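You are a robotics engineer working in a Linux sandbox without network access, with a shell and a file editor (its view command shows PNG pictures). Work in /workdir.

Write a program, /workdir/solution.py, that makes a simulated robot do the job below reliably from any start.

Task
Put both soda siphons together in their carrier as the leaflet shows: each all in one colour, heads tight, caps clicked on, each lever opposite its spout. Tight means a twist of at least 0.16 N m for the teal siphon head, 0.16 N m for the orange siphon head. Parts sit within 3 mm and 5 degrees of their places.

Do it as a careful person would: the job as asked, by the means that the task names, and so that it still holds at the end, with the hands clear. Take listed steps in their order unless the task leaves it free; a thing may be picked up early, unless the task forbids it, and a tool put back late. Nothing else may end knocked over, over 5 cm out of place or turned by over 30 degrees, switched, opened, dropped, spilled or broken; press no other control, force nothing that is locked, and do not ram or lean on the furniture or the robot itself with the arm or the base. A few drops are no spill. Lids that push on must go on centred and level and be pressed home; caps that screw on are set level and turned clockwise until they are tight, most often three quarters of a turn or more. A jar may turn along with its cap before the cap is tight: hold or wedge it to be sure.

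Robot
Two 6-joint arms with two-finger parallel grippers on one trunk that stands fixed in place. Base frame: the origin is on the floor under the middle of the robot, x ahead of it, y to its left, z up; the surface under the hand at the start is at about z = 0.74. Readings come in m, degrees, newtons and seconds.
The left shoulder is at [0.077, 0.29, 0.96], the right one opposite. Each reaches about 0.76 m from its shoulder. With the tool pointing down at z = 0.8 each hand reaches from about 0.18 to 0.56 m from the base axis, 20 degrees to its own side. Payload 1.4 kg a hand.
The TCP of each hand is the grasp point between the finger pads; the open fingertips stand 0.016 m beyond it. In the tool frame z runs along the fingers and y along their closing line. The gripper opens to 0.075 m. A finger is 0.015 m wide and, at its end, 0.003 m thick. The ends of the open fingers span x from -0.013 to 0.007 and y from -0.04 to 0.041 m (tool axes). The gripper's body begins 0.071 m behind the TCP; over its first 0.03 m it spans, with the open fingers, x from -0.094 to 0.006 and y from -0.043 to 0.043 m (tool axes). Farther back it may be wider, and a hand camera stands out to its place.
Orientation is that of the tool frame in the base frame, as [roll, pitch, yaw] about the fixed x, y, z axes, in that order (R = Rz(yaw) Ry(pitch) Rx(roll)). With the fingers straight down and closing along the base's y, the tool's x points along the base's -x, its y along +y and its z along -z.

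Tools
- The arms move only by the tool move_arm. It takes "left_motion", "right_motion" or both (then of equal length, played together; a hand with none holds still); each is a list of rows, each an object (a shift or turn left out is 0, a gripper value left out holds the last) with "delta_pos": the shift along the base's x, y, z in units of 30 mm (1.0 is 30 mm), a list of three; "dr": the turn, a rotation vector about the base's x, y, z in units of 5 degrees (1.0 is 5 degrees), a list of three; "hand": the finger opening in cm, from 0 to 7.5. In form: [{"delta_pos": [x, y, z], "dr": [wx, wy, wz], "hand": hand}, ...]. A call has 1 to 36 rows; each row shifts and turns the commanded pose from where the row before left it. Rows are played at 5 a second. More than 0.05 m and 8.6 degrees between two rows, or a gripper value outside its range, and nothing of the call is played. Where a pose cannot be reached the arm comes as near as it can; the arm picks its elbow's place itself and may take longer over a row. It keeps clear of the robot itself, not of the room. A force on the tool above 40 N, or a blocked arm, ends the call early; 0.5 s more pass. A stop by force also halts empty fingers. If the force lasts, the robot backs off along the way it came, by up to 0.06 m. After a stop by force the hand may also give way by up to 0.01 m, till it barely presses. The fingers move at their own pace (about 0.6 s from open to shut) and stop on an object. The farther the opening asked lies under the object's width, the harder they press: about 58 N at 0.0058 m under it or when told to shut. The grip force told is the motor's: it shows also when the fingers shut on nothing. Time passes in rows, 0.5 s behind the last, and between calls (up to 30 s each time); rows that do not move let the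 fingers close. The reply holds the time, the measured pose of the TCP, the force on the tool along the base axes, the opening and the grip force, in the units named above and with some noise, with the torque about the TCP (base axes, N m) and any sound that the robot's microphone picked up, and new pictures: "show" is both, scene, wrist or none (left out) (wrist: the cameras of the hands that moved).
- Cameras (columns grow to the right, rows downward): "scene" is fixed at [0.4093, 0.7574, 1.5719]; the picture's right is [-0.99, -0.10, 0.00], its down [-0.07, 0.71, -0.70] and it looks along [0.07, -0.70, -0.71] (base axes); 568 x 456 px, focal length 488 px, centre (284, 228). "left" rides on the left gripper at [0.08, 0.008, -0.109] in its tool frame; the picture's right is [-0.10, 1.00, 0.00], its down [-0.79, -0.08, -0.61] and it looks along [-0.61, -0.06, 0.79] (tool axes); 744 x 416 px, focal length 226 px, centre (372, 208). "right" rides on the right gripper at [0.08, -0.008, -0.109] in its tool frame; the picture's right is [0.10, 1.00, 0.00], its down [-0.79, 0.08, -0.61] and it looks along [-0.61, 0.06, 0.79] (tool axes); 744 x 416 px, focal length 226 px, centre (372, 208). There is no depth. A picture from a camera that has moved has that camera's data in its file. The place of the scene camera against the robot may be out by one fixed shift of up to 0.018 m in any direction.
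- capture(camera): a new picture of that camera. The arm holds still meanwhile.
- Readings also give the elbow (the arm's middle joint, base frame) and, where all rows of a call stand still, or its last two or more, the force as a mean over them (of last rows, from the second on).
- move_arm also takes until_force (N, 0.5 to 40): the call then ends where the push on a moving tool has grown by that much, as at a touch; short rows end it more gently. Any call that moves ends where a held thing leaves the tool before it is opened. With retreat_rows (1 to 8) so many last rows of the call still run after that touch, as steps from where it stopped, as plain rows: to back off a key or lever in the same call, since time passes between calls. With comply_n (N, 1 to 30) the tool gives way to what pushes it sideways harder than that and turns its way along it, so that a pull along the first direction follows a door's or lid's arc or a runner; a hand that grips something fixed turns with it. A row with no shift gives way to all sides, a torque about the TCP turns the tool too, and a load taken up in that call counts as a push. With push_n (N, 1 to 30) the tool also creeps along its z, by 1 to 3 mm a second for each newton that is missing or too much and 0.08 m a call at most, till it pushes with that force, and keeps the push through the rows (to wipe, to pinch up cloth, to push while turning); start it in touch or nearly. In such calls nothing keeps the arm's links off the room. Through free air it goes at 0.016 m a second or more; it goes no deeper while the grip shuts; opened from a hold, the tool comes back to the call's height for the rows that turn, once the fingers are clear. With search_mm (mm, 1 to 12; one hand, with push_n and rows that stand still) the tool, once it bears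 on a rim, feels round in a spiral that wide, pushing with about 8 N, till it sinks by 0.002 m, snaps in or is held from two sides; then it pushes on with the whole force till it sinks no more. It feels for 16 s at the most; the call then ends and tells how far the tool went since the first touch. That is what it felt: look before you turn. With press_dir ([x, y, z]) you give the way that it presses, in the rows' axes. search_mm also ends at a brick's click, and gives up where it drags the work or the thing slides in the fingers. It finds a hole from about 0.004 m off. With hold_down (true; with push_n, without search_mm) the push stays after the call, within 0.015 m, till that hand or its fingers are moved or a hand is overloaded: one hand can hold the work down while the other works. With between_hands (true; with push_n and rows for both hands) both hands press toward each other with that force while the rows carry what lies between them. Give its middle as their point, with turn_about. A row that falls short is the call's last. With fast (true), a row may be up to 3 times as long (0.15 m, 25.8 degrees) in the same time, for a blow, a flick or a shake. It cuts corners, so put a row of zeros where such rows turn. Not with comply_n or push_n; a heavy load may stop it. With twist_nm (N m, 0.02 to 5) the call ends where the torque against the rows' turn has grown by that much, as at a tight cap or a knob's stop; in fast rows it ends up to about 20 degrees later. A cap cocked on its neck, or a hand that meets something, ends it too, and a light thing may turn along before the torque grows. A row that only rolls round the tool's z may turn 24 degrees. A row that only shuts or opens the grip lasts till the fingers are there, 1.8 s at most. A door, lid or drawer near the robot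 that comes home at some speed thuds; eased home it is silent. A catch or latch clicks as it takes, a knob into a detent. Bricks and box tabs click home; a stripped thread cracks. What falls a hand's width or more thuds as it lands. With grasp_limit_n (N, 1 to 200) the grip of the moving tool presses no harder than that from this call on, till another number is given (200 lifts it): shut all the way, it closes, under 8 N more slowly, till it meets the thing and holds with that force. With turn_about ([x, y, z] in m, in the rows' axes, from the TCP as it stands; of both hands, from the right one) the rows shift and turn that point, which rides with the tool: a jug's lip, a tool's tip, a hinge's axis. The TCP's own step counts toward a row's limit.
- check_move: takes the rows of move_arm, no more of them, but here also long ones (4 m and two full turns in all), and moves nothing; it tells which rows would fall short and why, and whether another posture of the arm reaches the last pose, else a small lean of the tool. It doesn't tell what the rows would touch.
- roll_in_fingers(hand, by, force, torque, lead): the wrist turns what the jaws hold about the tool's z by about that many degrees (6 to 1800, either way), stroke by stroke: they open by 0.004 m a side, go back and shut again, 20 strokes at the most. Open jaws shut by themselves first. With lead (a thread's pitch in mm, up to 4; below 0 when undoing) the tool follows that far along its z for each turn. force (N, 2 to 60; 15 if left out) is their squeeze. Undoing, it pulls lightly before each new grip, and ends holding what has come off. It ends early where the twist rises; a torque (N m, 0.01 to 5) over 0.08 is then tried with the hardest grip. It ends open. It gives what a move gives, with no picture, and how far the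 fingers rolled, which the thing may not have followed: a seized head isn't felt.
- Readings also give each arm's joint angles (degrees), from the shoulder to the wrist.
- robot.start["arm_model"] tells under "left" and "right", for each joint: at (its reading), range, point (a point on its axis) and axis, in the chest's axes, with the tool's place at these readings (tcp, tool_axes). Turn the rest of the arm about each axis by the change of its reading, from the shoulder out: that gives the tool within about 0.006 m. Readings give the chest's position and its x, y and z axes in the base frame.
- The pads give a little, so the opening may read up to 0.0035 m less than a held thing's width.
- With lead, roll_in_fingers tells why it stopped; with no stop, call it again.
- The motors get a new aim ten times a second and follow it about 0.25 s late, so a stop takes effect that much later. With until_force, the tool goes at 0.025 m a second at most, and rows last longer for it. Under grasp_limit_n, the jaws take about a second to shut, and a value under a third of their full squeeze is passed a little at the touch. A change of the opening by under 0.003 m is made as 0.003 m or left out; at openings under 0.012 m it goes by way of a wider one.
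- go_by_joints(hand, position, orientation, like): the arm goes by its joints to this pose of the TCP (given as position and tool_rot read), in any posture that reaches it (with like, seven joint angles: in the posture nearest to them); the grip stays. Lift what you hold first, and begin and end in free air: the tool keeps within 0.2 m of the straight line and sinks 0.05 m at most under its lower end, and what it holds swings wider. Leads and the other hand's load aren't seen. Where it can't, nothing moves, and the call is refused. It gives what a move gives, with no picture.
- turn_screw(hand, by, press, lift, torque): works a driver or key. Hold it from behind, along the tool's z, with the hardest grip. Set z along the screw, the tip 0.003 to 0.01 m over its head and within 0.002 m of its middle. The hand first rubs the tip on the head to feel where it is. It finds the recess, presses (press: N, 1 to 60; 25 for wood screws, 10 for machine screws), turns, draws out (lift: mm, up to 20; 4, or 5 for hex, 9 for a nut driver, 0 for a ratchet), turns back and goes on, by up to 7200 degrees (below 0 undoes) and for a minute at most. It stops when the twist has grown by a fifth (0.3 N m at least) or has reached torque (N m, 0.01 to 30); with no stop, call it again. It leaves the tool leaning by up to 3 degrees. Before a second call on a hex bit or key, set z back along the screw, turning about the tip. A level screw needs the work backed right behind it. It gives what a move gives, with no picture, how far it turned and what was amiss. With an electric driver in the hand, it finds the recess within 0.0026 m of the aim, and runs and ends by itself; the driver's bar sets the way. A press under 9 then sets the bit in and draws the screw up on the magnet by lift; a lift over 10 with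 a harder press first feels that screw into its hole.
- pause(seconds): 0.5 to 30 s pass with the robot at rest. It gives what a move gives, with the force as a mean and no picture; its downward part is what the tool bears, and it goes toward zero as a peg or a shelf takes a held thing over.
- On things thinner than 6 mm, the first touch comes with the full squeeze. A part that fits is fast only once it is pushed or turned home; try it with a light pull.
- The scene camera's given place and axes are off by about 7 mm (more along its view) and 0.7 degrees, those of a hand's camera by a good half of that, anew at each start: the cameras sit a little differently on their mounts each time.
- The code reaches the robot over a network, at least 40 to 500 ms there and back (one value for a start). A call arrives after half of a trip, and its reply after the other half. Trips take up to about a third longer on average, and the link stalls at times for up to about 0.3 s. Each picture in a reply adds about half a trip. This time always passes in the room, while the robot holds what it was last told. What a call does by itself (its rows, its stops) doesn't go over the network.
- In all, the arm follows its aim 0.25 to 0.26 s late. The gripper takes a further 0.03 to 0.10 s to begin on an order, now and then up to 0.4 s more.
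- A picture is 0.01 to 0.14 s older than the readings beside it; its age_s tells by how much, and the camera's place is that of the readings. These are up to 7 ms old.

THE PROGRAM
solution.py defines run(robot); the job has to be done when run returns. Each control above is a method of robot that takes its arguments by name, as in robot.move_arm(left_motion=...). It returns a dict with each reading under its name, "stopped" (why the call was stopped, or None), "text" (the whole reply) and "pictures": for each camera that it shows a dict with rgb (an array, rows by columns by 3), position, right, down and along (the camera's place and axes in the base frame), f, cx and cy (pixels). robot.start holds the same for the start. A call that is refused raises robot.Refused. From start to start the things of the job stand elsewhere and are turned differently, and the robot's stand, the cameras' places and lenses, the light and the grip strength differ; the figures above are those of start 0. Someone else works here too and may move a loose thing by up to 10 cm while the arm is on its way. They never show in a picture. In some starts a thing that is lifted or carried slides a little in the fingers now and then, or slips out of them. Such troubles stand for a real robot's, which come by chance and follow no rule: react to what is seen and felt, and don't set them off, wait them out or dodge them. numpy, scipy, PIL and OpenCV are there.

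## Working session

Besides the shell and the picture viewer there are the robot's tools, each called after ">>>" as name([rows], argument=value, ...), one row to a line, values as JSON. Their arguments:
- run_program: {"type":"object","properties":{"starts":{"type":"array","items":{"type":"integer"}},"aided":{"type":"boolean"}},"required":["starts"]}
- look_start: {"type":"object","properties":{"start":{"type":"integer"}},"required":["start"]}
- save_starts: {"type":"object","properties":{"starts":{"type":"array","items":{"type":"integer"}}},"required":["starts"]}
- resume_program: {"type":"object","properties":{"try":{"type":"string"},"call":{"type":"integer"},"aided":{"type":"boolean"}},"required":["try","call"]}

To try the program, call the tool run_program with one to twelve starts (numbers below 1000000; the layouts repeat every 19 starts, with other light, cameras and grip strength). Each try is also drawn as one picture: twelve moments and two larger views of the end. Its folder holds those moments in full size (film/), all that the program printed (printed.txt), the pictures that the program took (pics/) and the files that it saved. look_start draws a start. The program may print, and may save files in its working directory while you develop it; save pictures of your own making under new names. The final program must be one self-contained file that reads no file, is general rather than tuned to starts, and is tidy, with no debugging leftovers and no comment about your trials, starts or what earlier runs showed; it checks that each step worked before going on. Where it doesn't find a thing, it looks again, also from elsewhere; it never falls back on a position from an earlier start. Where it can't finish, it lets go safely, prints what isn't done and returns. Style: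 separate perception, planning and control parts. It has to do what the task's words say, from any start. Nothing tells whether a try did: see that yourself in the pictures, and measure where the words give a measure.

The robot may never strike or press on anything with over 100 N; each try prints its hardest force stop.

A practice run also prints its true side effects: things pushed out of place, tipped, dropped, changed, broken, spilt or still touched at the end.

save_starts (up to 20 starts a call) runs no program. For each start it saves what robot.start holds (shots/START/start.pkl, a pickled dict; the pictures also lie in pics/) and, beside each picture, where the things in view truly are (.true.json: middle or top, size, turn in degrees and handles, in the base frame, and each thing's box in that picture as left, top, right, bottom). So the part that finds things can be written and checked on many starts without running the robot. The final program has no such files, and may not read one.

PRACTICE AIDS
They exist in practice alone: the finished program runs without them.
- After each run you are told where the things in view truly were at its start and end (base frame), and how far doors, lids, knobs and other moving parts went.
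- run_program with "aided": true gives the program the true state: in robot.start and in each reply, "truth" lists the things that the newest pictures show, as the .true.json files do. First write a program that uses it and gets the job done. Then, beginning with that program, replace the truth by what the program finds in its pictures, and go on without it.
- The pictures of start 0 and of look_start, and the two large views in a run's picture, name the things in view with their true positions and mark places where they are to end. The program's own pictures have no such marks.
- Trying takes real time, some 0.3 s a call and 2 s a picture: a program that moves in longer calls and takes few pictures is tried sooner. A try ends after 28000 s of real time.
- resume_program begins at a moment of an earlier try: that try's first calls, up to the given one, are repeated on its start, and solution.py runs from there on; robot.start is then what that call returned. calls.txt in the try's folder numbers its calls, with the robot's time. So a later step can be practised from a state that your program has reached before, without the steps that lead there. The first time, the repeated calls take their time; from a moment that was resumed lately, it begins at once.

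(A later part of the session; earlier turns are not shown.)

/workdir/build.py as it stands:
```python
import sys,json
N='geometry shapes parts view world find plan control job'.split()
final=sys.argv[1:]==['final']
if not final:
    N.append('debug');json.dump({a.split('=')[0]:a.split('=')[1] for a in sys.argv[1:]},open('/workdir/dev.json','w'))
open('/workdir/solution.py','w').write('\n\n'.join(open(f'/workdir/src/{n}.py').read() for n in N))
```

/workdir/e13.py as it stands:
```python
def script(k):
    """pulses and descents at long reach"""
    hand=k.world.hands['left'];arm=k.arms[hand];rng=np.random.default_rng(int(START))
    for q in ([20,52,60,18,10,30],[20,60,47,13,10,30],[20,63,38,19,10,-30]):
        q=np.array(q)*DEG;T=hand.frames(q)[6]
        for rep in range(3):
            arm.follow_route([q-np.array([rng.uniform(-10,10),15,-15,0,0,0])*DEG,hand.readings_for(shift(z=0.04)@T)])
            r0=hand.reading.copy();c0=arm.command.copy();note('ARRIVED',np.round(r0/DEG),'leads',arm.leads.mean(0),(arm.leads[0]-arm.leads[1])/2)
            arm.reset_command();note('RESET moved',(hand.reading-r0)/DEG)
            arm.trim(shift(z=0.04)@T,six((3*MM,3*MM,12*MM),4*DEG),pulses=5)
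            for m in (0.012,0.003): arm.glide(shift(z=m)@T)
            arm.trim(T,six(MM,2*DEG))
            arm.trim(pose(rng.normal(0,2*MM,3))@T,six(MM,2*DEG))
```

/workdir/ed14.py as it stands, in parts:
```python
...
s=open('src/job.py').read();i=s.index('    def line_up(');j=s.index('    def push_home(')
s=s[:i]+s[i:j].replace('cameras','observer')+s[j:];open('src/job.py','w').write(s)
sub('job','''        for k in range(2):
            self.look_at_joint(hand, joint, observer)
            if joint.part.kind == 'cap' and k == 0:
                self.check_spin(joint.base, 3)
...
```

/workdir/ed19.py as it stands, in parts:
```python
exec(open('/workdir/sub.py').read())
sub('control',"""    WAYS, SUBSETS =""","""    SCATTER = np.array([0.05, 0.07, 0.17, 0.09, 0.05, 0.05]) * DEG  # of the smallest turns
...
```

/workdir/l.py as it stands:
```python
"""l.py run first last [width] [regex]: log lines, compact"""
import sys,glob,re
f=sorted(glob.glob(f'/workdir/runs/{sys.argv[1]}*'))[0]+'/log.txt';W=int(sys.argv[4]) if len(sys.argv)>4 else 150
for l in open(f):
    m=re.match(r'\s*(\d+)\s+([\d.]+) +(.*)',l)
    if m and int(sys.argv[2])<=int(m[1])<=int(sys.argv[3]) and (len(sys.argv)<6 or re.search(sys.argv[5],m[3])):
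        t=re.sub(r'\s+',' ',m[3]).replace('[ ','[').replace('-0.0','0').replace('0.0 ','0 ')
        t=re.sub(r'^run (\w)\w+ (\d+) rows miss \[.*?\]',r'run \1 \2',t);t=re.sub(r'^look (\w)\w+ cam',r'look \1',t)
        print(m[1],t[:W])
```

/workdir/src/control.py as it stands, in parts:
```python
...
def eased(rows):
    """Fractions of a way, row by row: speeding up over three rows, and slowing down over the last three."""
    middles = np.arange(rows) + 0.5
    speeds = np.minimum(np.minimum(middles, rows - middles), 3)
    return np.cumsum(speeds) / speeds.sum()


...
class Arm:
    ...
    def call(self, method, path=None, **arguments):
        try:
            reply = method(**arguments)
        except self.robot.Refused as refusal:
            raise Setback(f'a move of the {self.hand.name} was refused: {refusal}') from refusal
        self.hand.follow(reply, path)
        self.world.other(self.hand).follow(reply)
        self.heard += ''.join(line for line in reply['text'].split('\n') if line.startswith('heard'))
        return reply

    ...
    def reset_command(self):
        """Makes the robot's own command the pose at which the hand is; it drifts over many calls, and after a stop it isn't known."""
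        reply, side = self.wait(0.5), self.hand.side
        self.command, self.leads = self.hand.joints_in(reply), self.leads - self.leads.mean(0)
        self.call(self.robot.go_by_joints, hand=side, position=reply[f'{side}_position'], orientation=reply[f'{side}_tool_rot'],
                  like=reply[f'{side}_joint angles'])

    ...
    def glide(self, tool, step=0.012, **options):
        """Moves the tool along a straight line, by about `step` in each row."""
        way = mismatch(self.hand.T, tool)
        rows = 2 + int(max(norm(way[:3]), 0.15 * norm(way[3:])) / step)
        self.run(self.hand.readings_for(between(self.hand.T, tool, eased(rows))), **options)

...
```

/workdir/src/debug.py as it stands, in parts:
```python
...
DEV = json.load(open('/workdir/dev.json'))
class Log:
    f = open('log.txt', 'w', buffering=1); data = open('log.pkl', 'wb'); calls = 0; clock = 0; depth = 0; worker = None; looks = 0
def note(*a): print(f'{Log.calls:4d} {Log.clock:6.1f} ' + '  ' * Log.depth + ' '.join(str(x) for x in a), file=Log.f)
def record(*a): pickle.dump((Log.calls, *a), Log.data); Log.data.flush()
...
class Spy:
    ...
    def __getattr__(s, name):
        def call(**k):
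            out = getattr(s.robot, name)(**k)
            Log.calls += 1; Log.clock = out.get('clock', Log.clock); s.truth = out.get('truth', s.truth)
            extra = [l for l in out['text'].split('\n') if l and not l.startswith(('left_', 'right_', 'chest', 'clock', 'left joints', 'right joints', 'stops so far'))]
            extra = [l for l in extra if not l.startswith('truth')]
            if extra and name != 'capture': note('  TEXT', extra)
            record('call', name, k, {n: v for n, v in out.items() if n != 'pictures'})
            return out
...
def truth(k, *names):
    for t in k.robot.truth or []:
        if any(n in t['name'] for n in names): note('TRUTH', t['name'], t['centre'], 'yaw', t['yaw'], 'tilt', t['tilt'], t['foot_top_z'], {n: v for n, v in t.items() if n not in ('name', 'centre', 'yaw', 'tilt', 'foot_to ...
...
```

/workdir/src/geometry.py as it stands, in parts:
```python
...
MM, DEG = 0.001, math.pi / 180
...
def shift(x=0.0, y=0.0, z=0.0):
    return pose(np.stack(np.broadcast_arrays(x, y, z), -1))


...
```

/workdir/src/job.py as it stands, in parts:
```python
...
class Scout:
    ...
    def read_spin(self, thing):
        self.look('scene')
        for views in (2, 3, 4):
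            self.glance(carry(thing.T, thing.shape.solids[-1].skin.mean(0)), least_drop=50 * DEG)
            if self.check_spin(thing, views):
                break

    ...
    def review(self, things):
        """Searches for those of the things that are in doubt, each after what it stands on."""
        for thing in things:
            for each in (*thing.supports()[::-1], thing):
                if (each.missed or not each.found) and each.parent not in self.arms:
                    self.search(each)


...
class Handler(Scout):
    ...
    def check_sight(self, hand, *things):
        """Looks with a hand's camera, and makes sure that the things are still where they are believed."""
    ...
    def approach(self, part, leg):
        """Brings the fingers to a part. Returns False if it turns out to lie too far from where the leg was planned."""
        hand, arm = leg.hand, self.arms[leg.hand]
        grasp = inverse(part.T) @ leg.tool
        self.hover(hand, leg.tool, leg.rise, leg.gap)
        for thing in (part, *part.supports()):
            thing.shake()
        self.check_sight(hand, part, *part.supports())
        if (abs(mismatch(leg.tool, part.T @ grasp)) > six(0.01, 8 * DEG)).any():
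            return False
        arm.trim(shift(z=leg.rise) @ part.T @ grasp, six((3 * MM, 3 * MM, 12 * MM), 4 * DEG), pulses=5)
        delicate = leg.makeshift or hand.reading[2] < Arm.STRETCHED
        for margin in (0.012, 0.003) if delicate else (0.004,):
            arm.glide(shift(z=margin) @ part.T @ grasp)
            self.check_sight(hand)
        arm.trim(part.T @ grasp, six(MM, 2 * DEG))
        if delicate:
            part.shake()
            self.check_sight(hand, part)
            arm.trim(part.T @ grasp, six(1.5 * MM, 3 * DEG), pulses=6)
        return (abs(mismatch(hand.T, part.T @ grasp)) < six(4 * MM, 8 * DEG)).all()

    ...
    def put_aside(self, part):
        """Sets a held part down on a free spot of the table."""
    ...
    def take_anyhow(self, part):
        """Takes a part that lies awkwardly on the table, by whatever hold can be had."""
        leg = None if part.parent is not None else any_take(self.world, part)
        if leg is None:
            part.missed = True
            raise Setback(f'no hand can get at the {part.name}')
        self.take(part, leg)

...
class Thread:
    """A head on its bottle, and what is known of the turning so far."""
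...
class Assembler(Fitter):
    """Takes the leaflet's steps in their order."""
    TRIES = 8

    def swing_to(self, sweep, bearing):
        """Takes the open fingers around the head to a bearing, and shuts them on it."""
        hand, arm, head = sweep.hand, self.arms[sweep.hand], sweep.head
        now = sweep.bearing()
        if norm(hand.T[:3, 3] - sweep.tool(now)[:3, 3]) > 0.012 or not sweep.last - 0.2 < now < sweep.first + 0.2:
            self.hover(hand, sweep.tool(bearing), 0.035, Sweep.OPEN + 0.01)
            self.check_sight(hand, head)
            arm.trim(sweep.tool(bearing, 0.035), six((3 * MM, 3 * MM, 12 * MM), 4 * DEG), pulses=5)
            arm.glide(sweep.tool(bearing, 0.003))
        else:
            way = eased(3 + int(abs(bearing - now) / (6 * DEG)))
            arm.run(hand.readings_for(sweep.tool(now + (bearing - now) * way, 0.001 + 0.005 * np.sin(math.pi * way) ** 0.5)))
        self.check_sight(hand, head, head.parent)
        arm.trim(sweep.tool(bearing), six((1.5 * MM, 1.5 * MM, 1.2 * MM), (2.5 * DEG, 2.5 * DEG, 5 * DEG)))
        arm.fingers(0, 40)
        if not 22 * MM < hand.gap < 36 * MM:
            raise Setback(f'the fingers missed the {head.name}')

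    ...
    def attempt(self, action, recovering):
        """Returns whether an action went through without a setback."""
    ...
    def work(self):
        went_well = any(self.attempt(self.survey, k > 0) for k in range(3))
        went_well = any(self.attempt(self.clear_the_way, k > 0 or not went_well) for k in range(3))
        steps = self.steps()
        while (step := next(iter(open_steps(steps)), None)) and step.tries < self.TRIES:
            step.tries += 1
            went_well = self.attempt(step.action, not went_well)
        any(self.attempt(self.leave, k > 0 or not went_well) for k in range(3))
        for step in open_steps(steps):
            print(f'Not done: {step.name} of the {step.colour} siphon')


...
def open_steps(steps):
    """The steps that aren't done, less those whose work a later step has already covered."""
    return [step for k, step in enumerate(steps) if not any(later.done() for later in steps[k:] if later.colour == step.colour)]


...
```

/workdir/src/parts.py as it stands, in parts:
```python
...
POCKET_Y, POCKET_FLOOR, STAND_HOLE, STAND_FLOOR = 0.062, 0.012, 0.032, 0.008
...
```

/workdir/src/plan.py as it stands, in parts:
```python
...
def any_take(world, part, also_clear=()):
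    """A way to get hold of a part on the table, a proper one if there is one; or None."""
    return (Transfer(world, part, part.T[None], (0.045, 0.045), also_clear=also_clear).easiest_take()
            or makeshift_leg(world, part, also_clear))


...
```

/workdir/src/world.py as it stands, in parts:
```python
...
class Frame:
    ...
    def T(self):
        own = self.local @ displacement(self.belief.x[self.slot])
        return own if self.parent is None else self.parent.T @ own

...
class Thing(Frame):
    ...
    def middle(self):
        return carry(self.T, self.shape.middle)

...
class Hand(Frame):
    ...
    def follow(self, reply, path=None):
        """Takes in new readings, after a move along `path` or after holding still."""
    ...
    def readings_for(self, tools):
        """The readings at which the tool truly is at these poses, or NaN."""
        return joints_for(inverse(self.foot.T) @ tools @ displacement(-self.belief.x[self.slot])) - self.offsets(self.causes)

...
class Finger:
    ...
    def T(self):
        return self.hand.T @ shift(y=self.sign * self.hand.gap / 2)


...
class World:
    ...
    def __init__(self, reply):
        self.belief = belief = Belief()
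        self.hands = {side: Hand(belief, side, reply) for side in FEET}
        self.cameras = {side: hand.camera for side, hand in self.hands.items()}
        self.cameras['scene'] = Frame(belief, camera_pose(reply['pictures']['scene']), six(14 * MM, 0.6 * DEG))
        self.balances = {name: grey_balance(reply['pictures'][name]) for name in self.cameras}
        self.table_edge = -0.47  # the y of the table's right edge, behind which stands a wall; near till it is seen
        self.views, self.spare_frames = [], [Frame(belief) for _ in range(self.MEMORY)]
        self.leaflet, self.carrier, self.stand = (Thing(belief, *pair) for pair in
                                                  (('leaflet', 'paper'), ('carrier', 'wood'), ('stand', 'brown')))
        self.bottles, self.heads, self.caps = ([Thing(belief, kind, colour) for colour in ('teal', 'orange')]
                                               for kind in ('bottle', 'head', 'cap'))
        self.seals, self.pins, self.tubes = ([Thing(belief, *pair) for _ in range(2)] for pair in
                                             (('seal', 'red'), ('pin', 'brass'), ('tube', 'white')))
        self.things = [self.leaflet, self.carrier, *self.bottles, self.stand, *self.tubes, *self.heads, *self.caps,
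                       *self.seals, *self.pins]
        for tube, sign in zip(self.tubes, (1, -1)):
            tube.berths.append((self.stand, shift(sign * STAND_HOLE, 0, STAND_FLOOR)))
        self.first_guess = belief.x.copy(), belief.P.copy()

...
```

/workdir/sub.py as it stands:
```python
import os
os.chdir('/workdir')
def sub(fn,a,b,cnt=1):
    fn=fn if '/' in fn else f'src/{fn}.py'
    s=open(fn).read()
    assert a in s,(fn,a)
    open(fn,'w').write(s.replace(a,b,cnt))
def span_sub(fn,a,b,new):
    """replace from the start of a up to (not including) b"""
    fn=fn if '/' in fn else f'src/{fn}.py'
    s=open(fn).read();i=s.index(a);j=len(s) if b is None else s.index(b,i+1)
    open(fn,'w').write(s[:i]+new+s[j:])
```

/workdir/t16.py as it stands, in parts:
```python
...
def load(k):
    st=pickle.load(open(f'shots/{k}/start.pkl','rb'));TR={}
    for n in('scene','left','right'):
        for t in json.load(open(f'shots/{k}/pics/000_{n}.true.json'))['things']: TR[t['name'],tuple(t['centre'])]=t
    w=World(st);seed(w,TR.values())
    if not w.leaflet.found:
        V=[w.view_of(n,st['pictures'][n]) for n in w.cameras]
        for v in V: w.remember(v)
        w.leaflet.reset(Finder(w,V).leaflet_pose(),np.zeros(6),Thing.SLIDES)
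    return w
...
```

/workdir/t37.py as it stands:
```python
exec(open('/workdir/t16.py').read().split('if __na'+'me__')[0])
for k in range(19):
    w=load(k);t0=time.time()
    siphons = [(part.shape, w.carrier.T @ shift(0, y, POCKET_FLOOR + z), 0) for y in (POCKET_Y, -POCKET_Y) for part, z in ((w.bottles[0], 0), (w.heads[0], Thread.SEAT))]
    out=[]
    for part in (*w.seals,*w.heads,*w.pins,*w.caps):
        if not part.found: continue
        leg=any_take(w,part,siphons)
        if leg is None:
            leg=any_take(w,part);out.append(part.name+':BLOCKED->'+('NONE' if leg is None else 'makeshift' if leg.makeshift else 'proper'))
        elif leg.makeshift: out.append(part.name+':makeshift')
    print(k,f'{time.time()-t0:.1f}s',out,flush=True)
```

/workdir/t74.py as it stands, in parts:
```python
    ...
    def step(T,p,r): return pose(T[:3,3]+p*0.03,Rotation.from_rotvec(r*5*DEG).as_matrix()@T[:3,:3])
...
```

```bash
cd /workdir && for d in runs/029_start*; do echo $d $(tail -1 $d/printed.txt); done; python3 l.py 029_start47 0 9999 170 'STEP|SETBACK|DROPP|take |search|find |MISSED' | head -120
```

```text
runs/029_start38 leave: 1000 calls, 1644 s, real 5463 s, cpu 169 s, 355 MB
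runs/029_start39 leave: 818 calls, 1546 s, real 4638 s, cpu 99 s, 348 MB
runs/029_start41 leave: 499 calls, 970 s, real 3274 s, cpu 127 s, 402 MB
runs/029_start44 leave: 1095 calls, 1957 s, real 5902 s, cpu 136 s, 351 MB
runs/029_start45 leave: 815 calls, 1538 s, real 4713 s, cpu 125 s, 356 MB
runs/029_start46 leave: 866 calls, 1715 s, real 5113 s, cpu 142 s, 392 MB
runs/029_start47 leave: 272 calls, 519 s, real 1753 s, cpu 86 s, 393 MB
runs/029_start49 leave: 2158 calls, 5486 s, real 14518 s, cpu 4522 s, 356 MB
runs/029_start51 leave: 842 calls, 1753 s, real 5422 s, cpu 135 s, 397 MB
runs/029_start52 leave: 854 calls, 1489 s, real 4763 s, cpu 189 s, 391 MB
runs/029_start54 leave: 918 calls, 1838 s, real 6160 s, cpu 381 s, 371 MB
runs/029_start56 leave: 806 calls, 1650 s, real 4881 s, cpu 181 s, 370 MB
0 STEP survey
1 find wood carrier ['0.56/0'] [0.58 0.08 0.74]
1 find teal bottle [] None
1 find orange bottle ['0.55/0'] [0.59 0.35 0.74]
1 find brown stand ['0.60/0'] [0.47 -0.15 0.74]
2 find teal bottle ['0.52/0'] [0.36 0.2 0.74]
26 find teal head ['0.74/90', '0.67/90', '0.64/90', '0.61/90', '0.60/90', '0.58/90'] [0.63 -0.29 0.76]
26 find orange head ['0.69/90', '0.65/90', '0.60/90', '0.57/90', '0.57/90', '0.56/90', '0.55/90', '0.50/90'] [0.56 -0.35 0.76]
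26 find teal cap ['0.60/0'] [0.42 04 0.74]
26 find orange cap ['0.45/0'] [0.33 -0.14 0.74]
26 find red seal ['0.70/0', '0.67/0'] [0.5 0.16 0.74]
26 find red seal ['0.67/0'] [0.38 0.42 0.74]
26 find brass pin ['0.52/0', '0.34/0'] [0.56 -0.15 0.74]
26 find brass pin ['0.34/0'] [0.48 0.05 0.74]
26 STEP clear_the_way
26 STEP fit teal bottle
26 take teal bottle left lean 52 at [0.36 0.19 0.74] q [-21. -12. 157. -19. 3. 1.]
61 STEP fit orange bottle
61 take orange bottle left lean 52 at [0.61 0.33 0.74] q [5. 33. 101. -8. -5. -6.]
108 STEP fit red seal
108 take red seal left lean 38 at [0.38 0.41 0.74] q [21. 20. 147. -27. -5. -8.]
149 STEP fit red seal
149 take red seal left lean 45 at [0.5 0.16 0.74] q [-18. 35. 125. -27. 0. -0.]
184 STEP fit white tube
184 take white tube left lean 52 at [0.49 -0.12 0.75] q [-43. 41. 82. 3. -5. -5.]
201 DROPPING white tube
204 STEP fit white tube
206 search white tube
209 find white tube ['0.00/88'] [0.59 -0.21 0.74]
211 find white tube ['0.03/88'] [0.47 02 0.74]
213 find white tube [] None
215 find white tube ['0.00/88'] [0.46 -0.25 0.74]
217 find white tube [] None
220 find white tube ['0.06/88', '0.05/88'] [0.47 -0.2 0.74]
221 find white tube ['0.27/88', '0.24/88'] [0.25 0.86 0.74]
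221 take white tube left lean 82 at [0.26 0.86 0.74] q [74. 57. 70. 46. -2. -16.]
223 look l 0.0mm 0.00deg MISSED:white tube
223 SETBACK the white tube isn't where it was
223 STEP fit white tube
224 search white tube
225 look s 0.2mm 0.01deg wcarrier:346/98 tbottle:45/98 obottle:49/98 bstand:165/98 tcap:40/99 ocap:30/99 rseal:34/99 rseal:32/99 bpin:30/96 MISSED:white tube
226 look l 0.0mm 0.00deg MISSED:white tube
227 look r 0.1mm 0.01deg wcarrier:332/98 tbottle:101/99 obottle:101/99 bstand:104/99 wtube:174/99 thead:81/99 rseal:39/99 rseal:34/99 bpin:87/99 bpin:86/99 MISSED:white tube
227 find white tube ['0.01/88'] [0.2 0.87 0.74]
229 find white tube [] None
231 find white tube [] None
233 find white tube [] None
235 find white tube [] None
237 find white tube ['0.42/88', '0.40/88', '0.37/88', '0.34/88', '0.32/88', '0.30/88', '0.28/88', '0.27/88', '0.26/88'] [0.86 0.73 0.74]
237 SETBACK no hand can get at the white tube
237 STEP fit white tube
238 search white tube
239 look s 0.2mm 0.00deg wcarrier:346/98 tbottle:45/98 obottle:49/99 bstand:165/98 tcap:40/99 ocap:30/99 rseal:34/99 rseal:32/99 bpin:30/96 MISSED:white tube
240 look l 0.4mm 0.03deg wcarrier:199/96 tbottle:83/99 obottle:47/99 bstand:128/99 wtube:36/99 tcap:44/99 ocap:42/99 rseal:57/99 bpin:42/99 MISSED:white tube
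241 look r 0.1mm 0.02deg wcarrier:336/98 tbottle:101/99 obottle:106/99 bstand:105/98 wtube:174/99 thead:83/99 rseal:39/99 rseal:34/98 bpin:86/99 bpin:86/99 MISSED:white tube
241 find white tube [] None
243 find white tube [] None
245 find white tube [] None
247 find white tube [] None
248 find white tube [] None
250 find white tube ['0.34/88', '0.31/88', '0.30/88', '0.30/88', '0.29/88', '0.28/88', '0.28/88', '0.27/88', '0.24/88', '0.23/88'] [0.6 -0.35 0.74]
250 take white tube right lean 97 at [0.6 -0.35 0.74] q [-1. 59. 72. 34. 12. -82.]
252 look r 1.7mm 0.17deg bstand:204/99^1.8 wtube:427/99^1.7 thead:165/99^1.7 MISSED:white tube MISSED:brass pin
252 SETBACK the white tube isn't where it was
252 STEP fit white tube
253 search white tube
254 look s 0.1mm 0.00deg wcarrier:350/98 tbottle:45/98 obottle:51/99 bstand:200/98 wtube:38/94^3.2 wtube:40/97 tcap:40/99 ocap:30/99 rseal:34/99 rseal:33/99 bpin:30/96 MISSED
255 look l 0.2mm 0.02deg wcarrier:343/95 tbottle:131/98 obottle:122/99 thead:66/99 ocap:42/99 rseal:46/99 rseal:90/99 bpin:33/99 bpin:45/99 MISSED:white tube MISSED:brass pin
256 look r 0.1mm 0.02deg bstand:205/99 wtube:424/99 thead:162/99 bpin:93/54 MISSED:white tube
256 find white tube ['0.23/88'] [0.46 -0.25 0.74]
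258 find white tube ['0.21/88'] [0.46 -0.25 0.74]
260 find white tube ['0.17/88'] [0.46 -0.25 0.74]
262 find white tube ['0.14/88'] [0.46 -0.25 0.74]
264 find white tube ['0.10/88'] [0.46 -0.25 0.74]
266 find white tube ['0.30/88', '0.26/88'] [0.21 0.5 0.74]
266 take white tube left lean 52 at [0.21 0.5 0.74] q [-20. 30. 148. 18. 26. -60.]
267 SETBACK the left hand finds no free way
267 STEP fit white tube
268 take white tube left lean 52 at [0.21 0.5 0.74] q [-20. 30. 148. 18. 26. -60.]
268 SETBACK the left hand finds no free way
268 STEP fit white tube
269 take white tube left lean 52 at [0.21 0.5 0.74] q [-20. 30. 148. 18. 26. -60.]
269 SETBACK the left hand finds no free way
269 STEP fit white tube
270 take white tube left lean 52 at [0.21 0.5 0.74] q [-20. 30. 148. 18. 26. -60.]
270 SETBACK the left hand finds no free way
270 STEP leave
```

```bash
cd /workdir && cat > ed20.py <<'EOF'
exec(open('/workdir/sub.py').read())
sub('job',"""        for margin in (0.012, 0.003) if delicate else (0.004,):
            arm.glide(shift(z=margin) @ part.T @ grasp)
            self.check_sight(hand)
""","""        arm.glide(shift(z=0.012 if delicate else 0.005) @ part.T @ grasp)
        self.check_sight(hand)
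""")
sub('job',"""            way = eased(3 + int(abs(bearing - now) / (6 * DEG)))
""","""            arm.reset_command()
            way = eased(3 + int(abs(bearing - now) / (6 * DEG)))
""")
sub('job',"""        while (step := next(iter(open_steps(steps)), None)) and step.tries < self.TRIES:""",
"""        while (step := next(iter(open_steps(steps)), None)) and step.tries < self.TRIES and self.world.clock < self.PATIENCE:""")
sub('job',"    TRIES = 8\n","    TRIES, PATIENCE = 8, 4000  # for each step, and seconds for the whole job\n")
sub('world',"        self.table_edge = -0.47 ","        self.clock = reply['clock']\n        self.table_edge = -0.47 ")
sub('control',"        self.hand.follow(reply, path)\n","        self.world.clock = reply['clock']\n        self.hand.follow(reply, path)\n")
sub('debug',"            out = getattr(s.robot, name)(**k)\n","            if time.time() - Log.t0 > float(DEV.get('cap', 7000)) or time.process_time() > 900: note('TIMECAP'); raise SystemExit\n            out = getattr(s.robot, name)(**k)\n")
sub('debug',"looks = 0\n","looks = 0; t0 = time.time()\n")
sub('t16.py' if 0 else '/workdir/t16.py',"    if not w.leaflet.found:","    w.table_edge=(w.carrier.T[1,3] if w.carrier.found else -0.13)-0.64\n    if not w.leaflet.found:")
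EOF
python3 ed20.py && cat > e14.py <<'EOF'
def script(k):
    """takes of far and awkward parts"""
    k.attempt(k.survey,False);w=k.world;ok=True
    siphons=[(part.shape, w.carrier.T @ shift(0, y, POCKET_FLOOR + z), 0) for y in (POCKET_Y, -POCKET_Y) for part, z in ((w.bottles[0], 0), (w.heads[0], Thread.SEAT))]
    for part in (*w.heads,*w.pins,*w.caps):
        if part.middle[0]<0.6: continue
        leg=any_take(w,part)
        if leg is None: note('NOLEG',part.name);continue
        if not leg.makeshift and leg.hand.readings_for(leg.tool)[2]>48*DEG: continue
        for n in range(3):
            def move():
                k.review([part])
                if part.kind=='cap' and abs(part.T[2,2])>0.5: k.read_spin(part)
                for _ in range(2):
                    if part.parent not in k.arms: k.take_anyhow(part)
                truth(k,part.kind)
                k.put_aside(part);truth(k,part.kind)
            ok=k.attempt(move,not ok)
            if ok: break
EOF
python3 t37.py; python3 build.py script=e14.py pulses=1 cap=1500
```

```text
0 3.3s []
1 0.4s []
2 0.5s []
3 6.2s ['orange head:makeshift']
4 0.5s []
5 1.1s []
6 1.0s []
7 0.4s []
8 17.2s ['orange head:makeshift']
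9 0.8s []
10 0.3s []
11 0.5s []
12 0.3s []
13 0.5s []
14 4.7s ['orange cap:makeshift']
15 0.4s []
16 10.3s ['orange cap:makeshift']
17 0.5s []
18 10.0s ['brass pin:BLOCKED->makeshift']
```

>>> run_program(starts=[41,46,51,52,34,54,56], aided=true)

```text
start 41: the program ran to its end; ended at 141 s after 70 calls; force stops 0; side effects: none; picture: runs/031_start41/film.png
truly, at the start (base frame, m): teal siphon bottle middle [0.405, 0.448, 0.817], turned 5.0 degrees; rubber neck seal middle [0.539, 0.252, 0.747], turned -95.0 degrees; dip tube middle [0.504, -0.126, 0.819], turned -89.0 degrees; brass valve pin middle [0.434, 0.305, 0.756], turned 40.0 degrees; orange siphon bottle middle [0.377, 0.141, 0.817], turned -118.0 degrees; rubber neck seal middle [0.654, -0.139, 0.747], turned -45.0 degrees; dip tube middle [0.505, -0.19, 0.819], turned -89.0 degrees; brass valve pin middle [0.479, -0.062, 0.756], turned 176.0 degrees; teal siphon head middle [0.601, -0.28, 0.756], turned 86.0 degrees; teal lever cap middle [0.442, 0.022, 0.754], turned -153.0 degrees; orange siphon head middle [0.778, -0.176, 0.756], turned 141.0 degrees; orange lever cap middle [0.475, -0.296, 0.754], turned 141.0 degrees; tube stand middle [0.505, -0.158, 0.769], turned -89.0 degrees
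truly, at the end (base frame, m): teal siphon bottle middle [0.405, 0.448, 0.817], turned 5.0 degrees; rubber neck seal middle [0.539, 0.252, 0.747], turned -95.0 degrees; dip tube middle [0.504, -0.126, 0.819], turned -89.0 degrees; brass valve pin middle [0.434, 0.305, 0.756], turned 40.0 degrees; orange siphon bottle middle [0.377, 0.141, 0.817], turned -118.0 degrees; rubber neck seal middle [0.654, -0.139, 0.747], turned -45.0 degrees; dip tube middle [0.505, -0.19, 0.819], turned -89.0 degrees; brass valve pin middle [0.479, -0.062, 0.756], turned 176.0 degrees; teal siphon head middle [0.601, -0.28, 0.756], turned 86.0 degrees; teal lever cap middle [0.442, 0.022, 0.754], turned -153.0 degrees; orange siphon head middle [0.523, -0.437, 0.756], turned 86.0 degrees; orange lever cap middle [0.475, -0.296, 0.754], turned 141.0 degrees; tube stand middle [0.505, -0.158, 0.769], turned -89.0 degrees
move: 70 calls, 141 s, real 269 s, cpu 38 s, 377 MB

start 46: the program ran to its end; ended at 214 s after 78 calls; force stops 0; side effects: none; picture: runs/031_start46/film.png
truly, at the start (base frame, m): teal siphon bottle middle [0.444, 0.383, 0.817], turned -128.0 degrees; rubber neck seal middle [0.431, 0.067, 0.747], turned 159.0 degrees; dip tube middle [0.492, -0.031, 0.819], turned -84.0 degrees; brass valve pin middle [0.505, 0.022, 0.756], turned 135.0 degrees; orange siphon bottle middle [0.428, 0.239, 0.817], turned -142.0 degrees; rubber neck seal middle [0.636, 0.414, 0.747], turned -61.0 degrees; dip tube middle [0.498, -0.095, 0.819], turned -84.0 degrees; brass valve pin middle [0.427, 0.114, 0.756], turned -59.0 degrees; teal siphon head middle [0.485, -0.205, 0.756], turned 117.0 degrees; teal lever cap middle [0.576, -0.34, 0.754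], turned -112.0 degrees; orange siphon head middle [0.635, -0.007, 0.756], turned -180.0 degrees; orange lever cap middle [0.646, -0.131, 0.754], turned 66.0 degrees; tube stand middle [0.495, -0.063, 0.769], turned -84.0 degrees; siphon carrier middle [0.6, 0.17, 0.762], turned -90.0 degrees
truly, at the end (base frame, m): teal siphon bottle middle [0.444, 0.383, 0.817], turned -128.0 degrees; rubber neck seal middle [0.431, 0.067, 0.747], turned 159.0 degrees; dip tube middle [0.492, -0.031, 0.819], turned -84.0 degrees; brass valve pin middle [0.505, 0.022, 0.756], turned 135.0 degrees; orange siphon bottle middle [0.428, 0.239, 0.817], turned -142.0 degrees; rubber neck seal middle [0.636, 0.414, 0.747], turned -61.0 degrees; dip tube middle [0.498, -0.095, 0.819], turned -84.0 degrees; brass valve pin middle [0.427, 0.114, 0.756], turned -59.0 degrees; teal siphon head middle [0.485, -0.205, 0.756], turned 117.0 degrees; teal lever cap middle [0.576, -0.34, 0.754], turned -112.0 degrees; orange siphon head middle [0.284, 0.196, 0.756], turned 160.0 degrees; orange lever cap middle [0.646, -0.131, 0.754], turned 66.0 degrees; tube stand middle [0.495, -0.063, 0.769], turned -84.0 degrees; siphon carrier middle [0.6, 0.17, 0.762], turned -90.0 degrees
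Setback: the fingers missed the orange head
Setback: the orange head isn't where it was
Setback: the orange head isn't where it was
move: 78 calls, 214 s, real 410 s, cpu 88 s, 384 MB

start 51: the program ran to its end; ended at 177 s after 86 calls; force stops 0; side effects: none; picture: runs/031_start51/film.png
truly, at the start (base frame, m): teal siphon bottle middle [0.422, 0.27, 0.817], turned 77.0 degrees; rubber neck seal middle [0.539, -0.194, 0.747], turned -140.0 degrees; dip tube middle [0.466, -0.19, 0.819], turned -91.0 degrees; brass valve pin middle [0.336, -0.239, 0.756], turned 97.0 degrees; orange siphon bottle middle [0.725, 0.2, 0.817], turned 157.0 degrees; rubber neck seal middle [0.525, 0.371, 0.747], turned 99.0 degrees; dip tube middle [0.465, -0.254, 0.819], turned -91.0 degrees; brass valve pin middle [0.392, -0.232, 0.756], turned 42.0 degrees; teal siphon head middle [0.478, -0.386, 0.756], turned -28.0 degrees; teal lever cap middle [0.653, -0.302, 0.754], turned -82.0 degrees; orange siphon head middle [0.735, -0.195, 0.756], turned -101.0 degrees; orange lever cap middle [0.626, -0.386, 0.754], turned 87.0 degrees; tube stand middle [0.466, -0.222, 0.769], turned -91.0 degrees; siphon carrier middle [0.6, -0.03, 0.762], turned -90.0 degrees
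truly, at the end (base frame, m): teal siphon bottle middle [0.422, 0.27, 0.817], turned 77.0 degrees; rubber neck seal middle [0.539, -0.194, 0.747], turned -140.0 degrees; dip tube middle [0.466, -0.19, 0.819], turned -91.0 degrees; brass valve pin middle [0.336, -0.239, 0.756], turned 97.0 degrees; orange siphon bottle middle [0.725, 0.2, 0.817], turned 157.0 degrees; rubber neck seal middle [0.525, 0.371, 0.747], turned 99.0 degrees; dip tube middle [0.465, -0.254, 0.819], turned -91.0 degrees; brass valve pin middle [0.392, -0.232, 0.756], turned 42.0 degrees; teal siphon head middle [0.478, -0.386, 0.756], turned -28.0 degrees; teal lever cap middle [0.653, -0.302, 0.754], turned -82.0 degrees; orange siphon head middle [0.443, -0.067, 0.756], turned -121.0 degrees; orange lever cap middle [0.626, -0.386, 0.754], turned 87.0 degrees; tube stand middle [0.466, -0.222, 0.769], turned -91.0 degrees; siphon carrier middle [0.6, -0.03, 0.762], turned -90.0 degrees
Setback: the fingers missed the orange head
Setback: the orange head isn't where it was
move: 86 calls, 176 s, real 313 s, cpu 34 s, 386 MB

start 52: the program ran to its end; ended at 160 s after 70 calls; force stops 0; side effects: none; picture: runs/031_start52/film.png
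truly, at the start (base frame, m): teal siphon bottle middle [0.387, 0.267, 0.817], turned -144.0 degrees; rubber neck seal middle [0.512, 0.048, 0.747], turned -26.0 degrees; dip tube middle [0.515, -0.305, 0.819], turned -77.0 degrees; brass valve pin middle [0.395, -0.373, 0.756], turned -103.0 degrees; orange siphon bottle middle [0.703, 0.208, 0.817], turned -178.0 degrees; rubber neck seal middle [0.352, 0.084, 0.747], turned 3.0 degrees; dip tube middle [0.529, -0.368, 0.819], turned -77.0 degrees; brass valve pin middle [0.449, -0.056, 0.756], turned 130.0 degrees; teal siphon head middle [0.417, -0.607, 0.756], turned -110.0 degrees; teal lever cap middle [0.474, -0.223, 0.754], turned -171.0 degrees; orange siphon head middle [0.318, -0.309, 0.756], turned -139.0 degrees; orange lever cap middle [0.761, -0.51, 0.754], turned -36.0 degrees; tube stand middle [0.522, -0.336, 0.769], turned -77.0 degrees; siphon carrier middle [0.6, -0.13, 0.762], turned -90.0 degrees
truly, at the end (base frame, m): teal siphon bottle middle [0.387, 0.267, 0.817], turned -144.0 degrees; dip tube middle [0.515, -0.305, 0.819], turned -77.0 degrees; brass valve pin middle [0.395, -0.373, 0.756], turned -103.0 degrees; orange siphon bottle middle [0.703, 0.208, 0.817], turned -178.0 degrees; dip tube middle [0.529, -0.368, 0.819], turned -77.0 degrees; teal siphon head middle [0.417, -0.607, 0.756], turned -110.0 degrees; teal lever cap middle [0.474, -0.223, 0.754], turned -171.0 degrees; orange siphon head middle [0.318, -0.309, 0.756], turned -139.0 degrees; orange lever cap middle [0.537, -0.49, 0.754], turned -59.0 degrees; tube stand middle [0.522, -0.336, 0.769], turned -77.0 degrees; siphon carrier middle [0.6, -0.13, 0.762], turned -90.0 degrees; red flavour sign middle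 [0.265, 0.755, 0.766], turned -90.0 degrees
move: 70 calls, 160 s, real 314 s, cpu 64 s, 379 MB

start 34: the program ran to its end; ended at 50 s after 26 calls; force stops 0; side effects: none; picture: runs/031_start34/film.png
truly, at the start (base frame, m): teal siphon bottle middle [0.627, 0.298, 0.817], turned 22.0 degrees; rubber neck seal middle [0.333, -0.101, 0.747], turned 124.0 degrees; dip tube middle [0.46, -0.287, 0.819], turned -95.0 degrees; brass valve pin middle [0.453, 0.021, 0.756], turned -17.0 degrees; orange siphon bottle middle [0.373, 0.181, 0.817], turned -75.0 degrees; rubber neck seal middle [0.615, 0.111, 0.747], turned -76.0 degrees; dip tube middle [0.454, -0.351, 0.819], turned -95.0 degrees; brass valve pin middle [0.504, -0.045, 0.756], turned 128.0 degrees; teal siphon head middle [0.413, -0.205, 0.756], turned -113.0 degrees; teal lever cap middle [0.501, -0.511, 0.754], turned 104.0 degrees; orange siphon head middle [0.582, -0.344, 0.756], turned 158.0 degrees; orange lever cap middle [0.702, -0.448, 0.754], turned -43.0 degrees; tube stand middle [0.457, -0.319, 0.769], turned -95.0 degrees; siphon carrier middle [0.6, -0.13, 0.762], turned -90.0 degrees
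truly, at the end (base frame, m): teal siphon bottle middle [0.627, 0.298, 0.817], turned 22.0 degrees; rubber neck seal middle [0.333, -0.101, 0.747], turned 124.0 degrees; dip tube middle [0.46, -0.287, 0.819], turned -95.0 degrees; brass valve pin middle [0.453, 0.021, 0.756], turned -17.0 degrees; orange siphon bottle middle [0.373, 0.181, 0.817], turned -75.0 degrees; rubber neck seal middle [0.615, 0.111, 0.747], turned -76.0 degrees; dip tube middle [0.454, -0.351, 0.819], turned -95.0 degrees; brass valve pin middle [0.504, -0.045, 0.756], turned 128.0 degrees; teal siphon head middle [0.413, -0.205, 0.756], turned -113.0 degrees; teal lever cap middle [0.501, -0.511, 0.754], turned 104.0 degrees; orange siphon head middle [0.582, -0.344, 0.756], turned 158.0 degrees; orange lever cap middle [0.702, -0.448, 0.754], turned -43.0 degrees; tube stand middle [0.457, -0.319, 0.769], turned -95.0 degrees
survey: 26 calls, 50 s, real 117 s, cpu 22 s, 360 MB

start 54: the program ran to its end; ended at 139 s after 52 calls; force stops 0; side effects: none; picture: runs/031_start54/film.png
truly, at the start (base frame, m): teal siphon bottle middle [0.509, 0.421, 0.817], turned 168.0 degrees; rubber neck seal middle [0.551, 0.192, 0.747], turned -74.0 degrees; dip tube middle [0.516, -0.208, 0.819], turned -76.0 degrees; brass valve pin middle [0.312, -0.162, 0.756], turned 95.0 degrees; orange siphon bottle middle [0.401, 0.183, 0.817], turned 56.0 degrees; rubber neck seal middle [0.426, 0.068, 0.747], turned -18.0 degrees; dip tube middle [0.532, -0.27, 0.819], turned -76.0 degrees; brass valve pin middle [0.395, -0.117, 0.756], turned 134.0 degrees; teal siphon head middle [0.305, -0.381, 0.756], turned -130.0 degrees; teal lever cap middle [0.385, -0.031,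 0.754], turned 104.0 degrees; orange siphon head middle [0.634, -0.335, 0.756], turned 5.0 degrees; orange lever cap middle [0.64, -0.166, 0.754], turned 19.0 degrees; tube stand middle [0.524, -0.239, 0.769], turned -76.0 degrees
truly, at the end (base frame, m): teal siphon bottle middle [0.509, 0.421, 0.817], turned 168.0 degrees; rubber neck seal middle [0.551, 0.192, 0.747], turned -74.0 degrees; dip tube middle [0.516, -0.208, 0.819], turned -76.0 degrees; brass valve pin middle [0.312, -0.162, 0.756], turned 95.0 degrees; orange siphon bottle middle [0.401, 0.183, 0.817], turned 56.0 degrees; rubber neck seal middle [0.426, 0.068, 0.747], turned -18.0 degrees; dip tube middle [0.532, -0.27, 0.819], turned -76.0 degrees; brass valve pin middle [0.395, -0.117, 0.756], turned 134.0 degrees; teal siphon head middle [0.305, -0.381, 0.756], turned -130.0 degrees; teal lever cap middle [0.385, -0.031, 0.754], turned 104.0 degrees; orange siphon head middle [0.634, -0.335, 0.756], turned 5.0 degrees; orange lever cap middle [0.512, -0.381, 0.754], turned 30.0 degrees; tube stand middle [0.524, -0.239, 0.769], turned -76.0 degrees; siphon carrier middle [0.6, 0.02, 0.762], turned -90.0 degrees
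move: 52 calls, 139 s, real 268 s, cpu 44 s, 410 MB

start 56: the program ran to its end; ended at 202 s after 91 calls; force stops 0; side effects: none; picture: runs/031_start56/film.png
truly, at the start (base frame, m): teal siphon bottle middle [0.451, 0.198, 0.817], turned -126.0 degrees; rubber neck seal middle [0.49, -0.149, 0.747], turned 1.0 degrees; dip tube middle [0.435, -0.211, 0.819], turned -81.0 degrees; brass valve pin middle [0.713, -0.127, 0.756], turned -14.0 degrees; orange siphon bottle middle [0.629, 0.088, 0.817], turned 65.0 degrees; rubber neck seal middle [0.391, 0.042, 0.747], turned 147.0 degrees; dip tube middle [0.445, -0.274, 0.819], turned -81.0 degrees; brass valve pin middle [0.575, -0.342, 0.756], turned 118.0 degrees; teal siphon head middle [0.625, -0.51, 0.756], turned -178.0 degrees; teal lever cap middle [0.421, -0.101, 0.754], turned 31.0 degrees; orange siphon head middle [0.44, -0.447, 0.756], turned -9.0 degrees; orange lever cap middle [0.542, -0.662, 0.754], turned -179.0 degrees; tube stand middle [0.44, -0.243, 0.769], turned -81.0 degrees; siphon carrier middle [0.6, -0.13, 0.762], turned -90.0 degrees
truly, at the end (base frame, m): teal siphon bottle middle [0.451, 0.198, 0.817], turned -126.0 degrees; rubber neck seal middle [0.49, -0.149, 0.747], turned 1.0 degrees; dip tube middle [0.435, -0.211, 0.819], turned -81.0 degrees; brass valve pin middle [0.27, 0.147, 0.756], turned 69.0 degrees; orange siphon bottle middle [0.629, 0.088, 0.817], turned 65.0 degrees; rubber neck seal middle [0.391, 0.042, 0.747], turned 147.0 degrees; dip tube middle [0.445, -0.274, 0.819], turned -81.0 degrees; brass valve pin middle [0.575, -0.342, 0.756], turned 118.0 degrees; teal siphon head middle [0.265, -0.372, 0.768], turned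 -88.0 degrees; teal lever cap middle [0.421, -0.101, 0.754], turned 31.0 degrees; orange siphon head middle [0.44, -0.447, 0.756], turned -9.0 degrees; orange lever cap middle [0.542, -0.662, 0.754], turned -179.0 degrees; tube stand middle [0.44, -0.243, 0.769], turned -81.0 degrees; siphon carrier middle [0.6, -0.13, 0.762], turned -90.0 degrees; purple flavour sign middle [0.315, 0.755, 0.766], turned -90.0 degrees; red flavour sign middle [0.265, 0.755, 0.766], turned -90.0 degrees
move: 91 calls, 202 s, real 361 s, cpu 46 s, 386 MB
```

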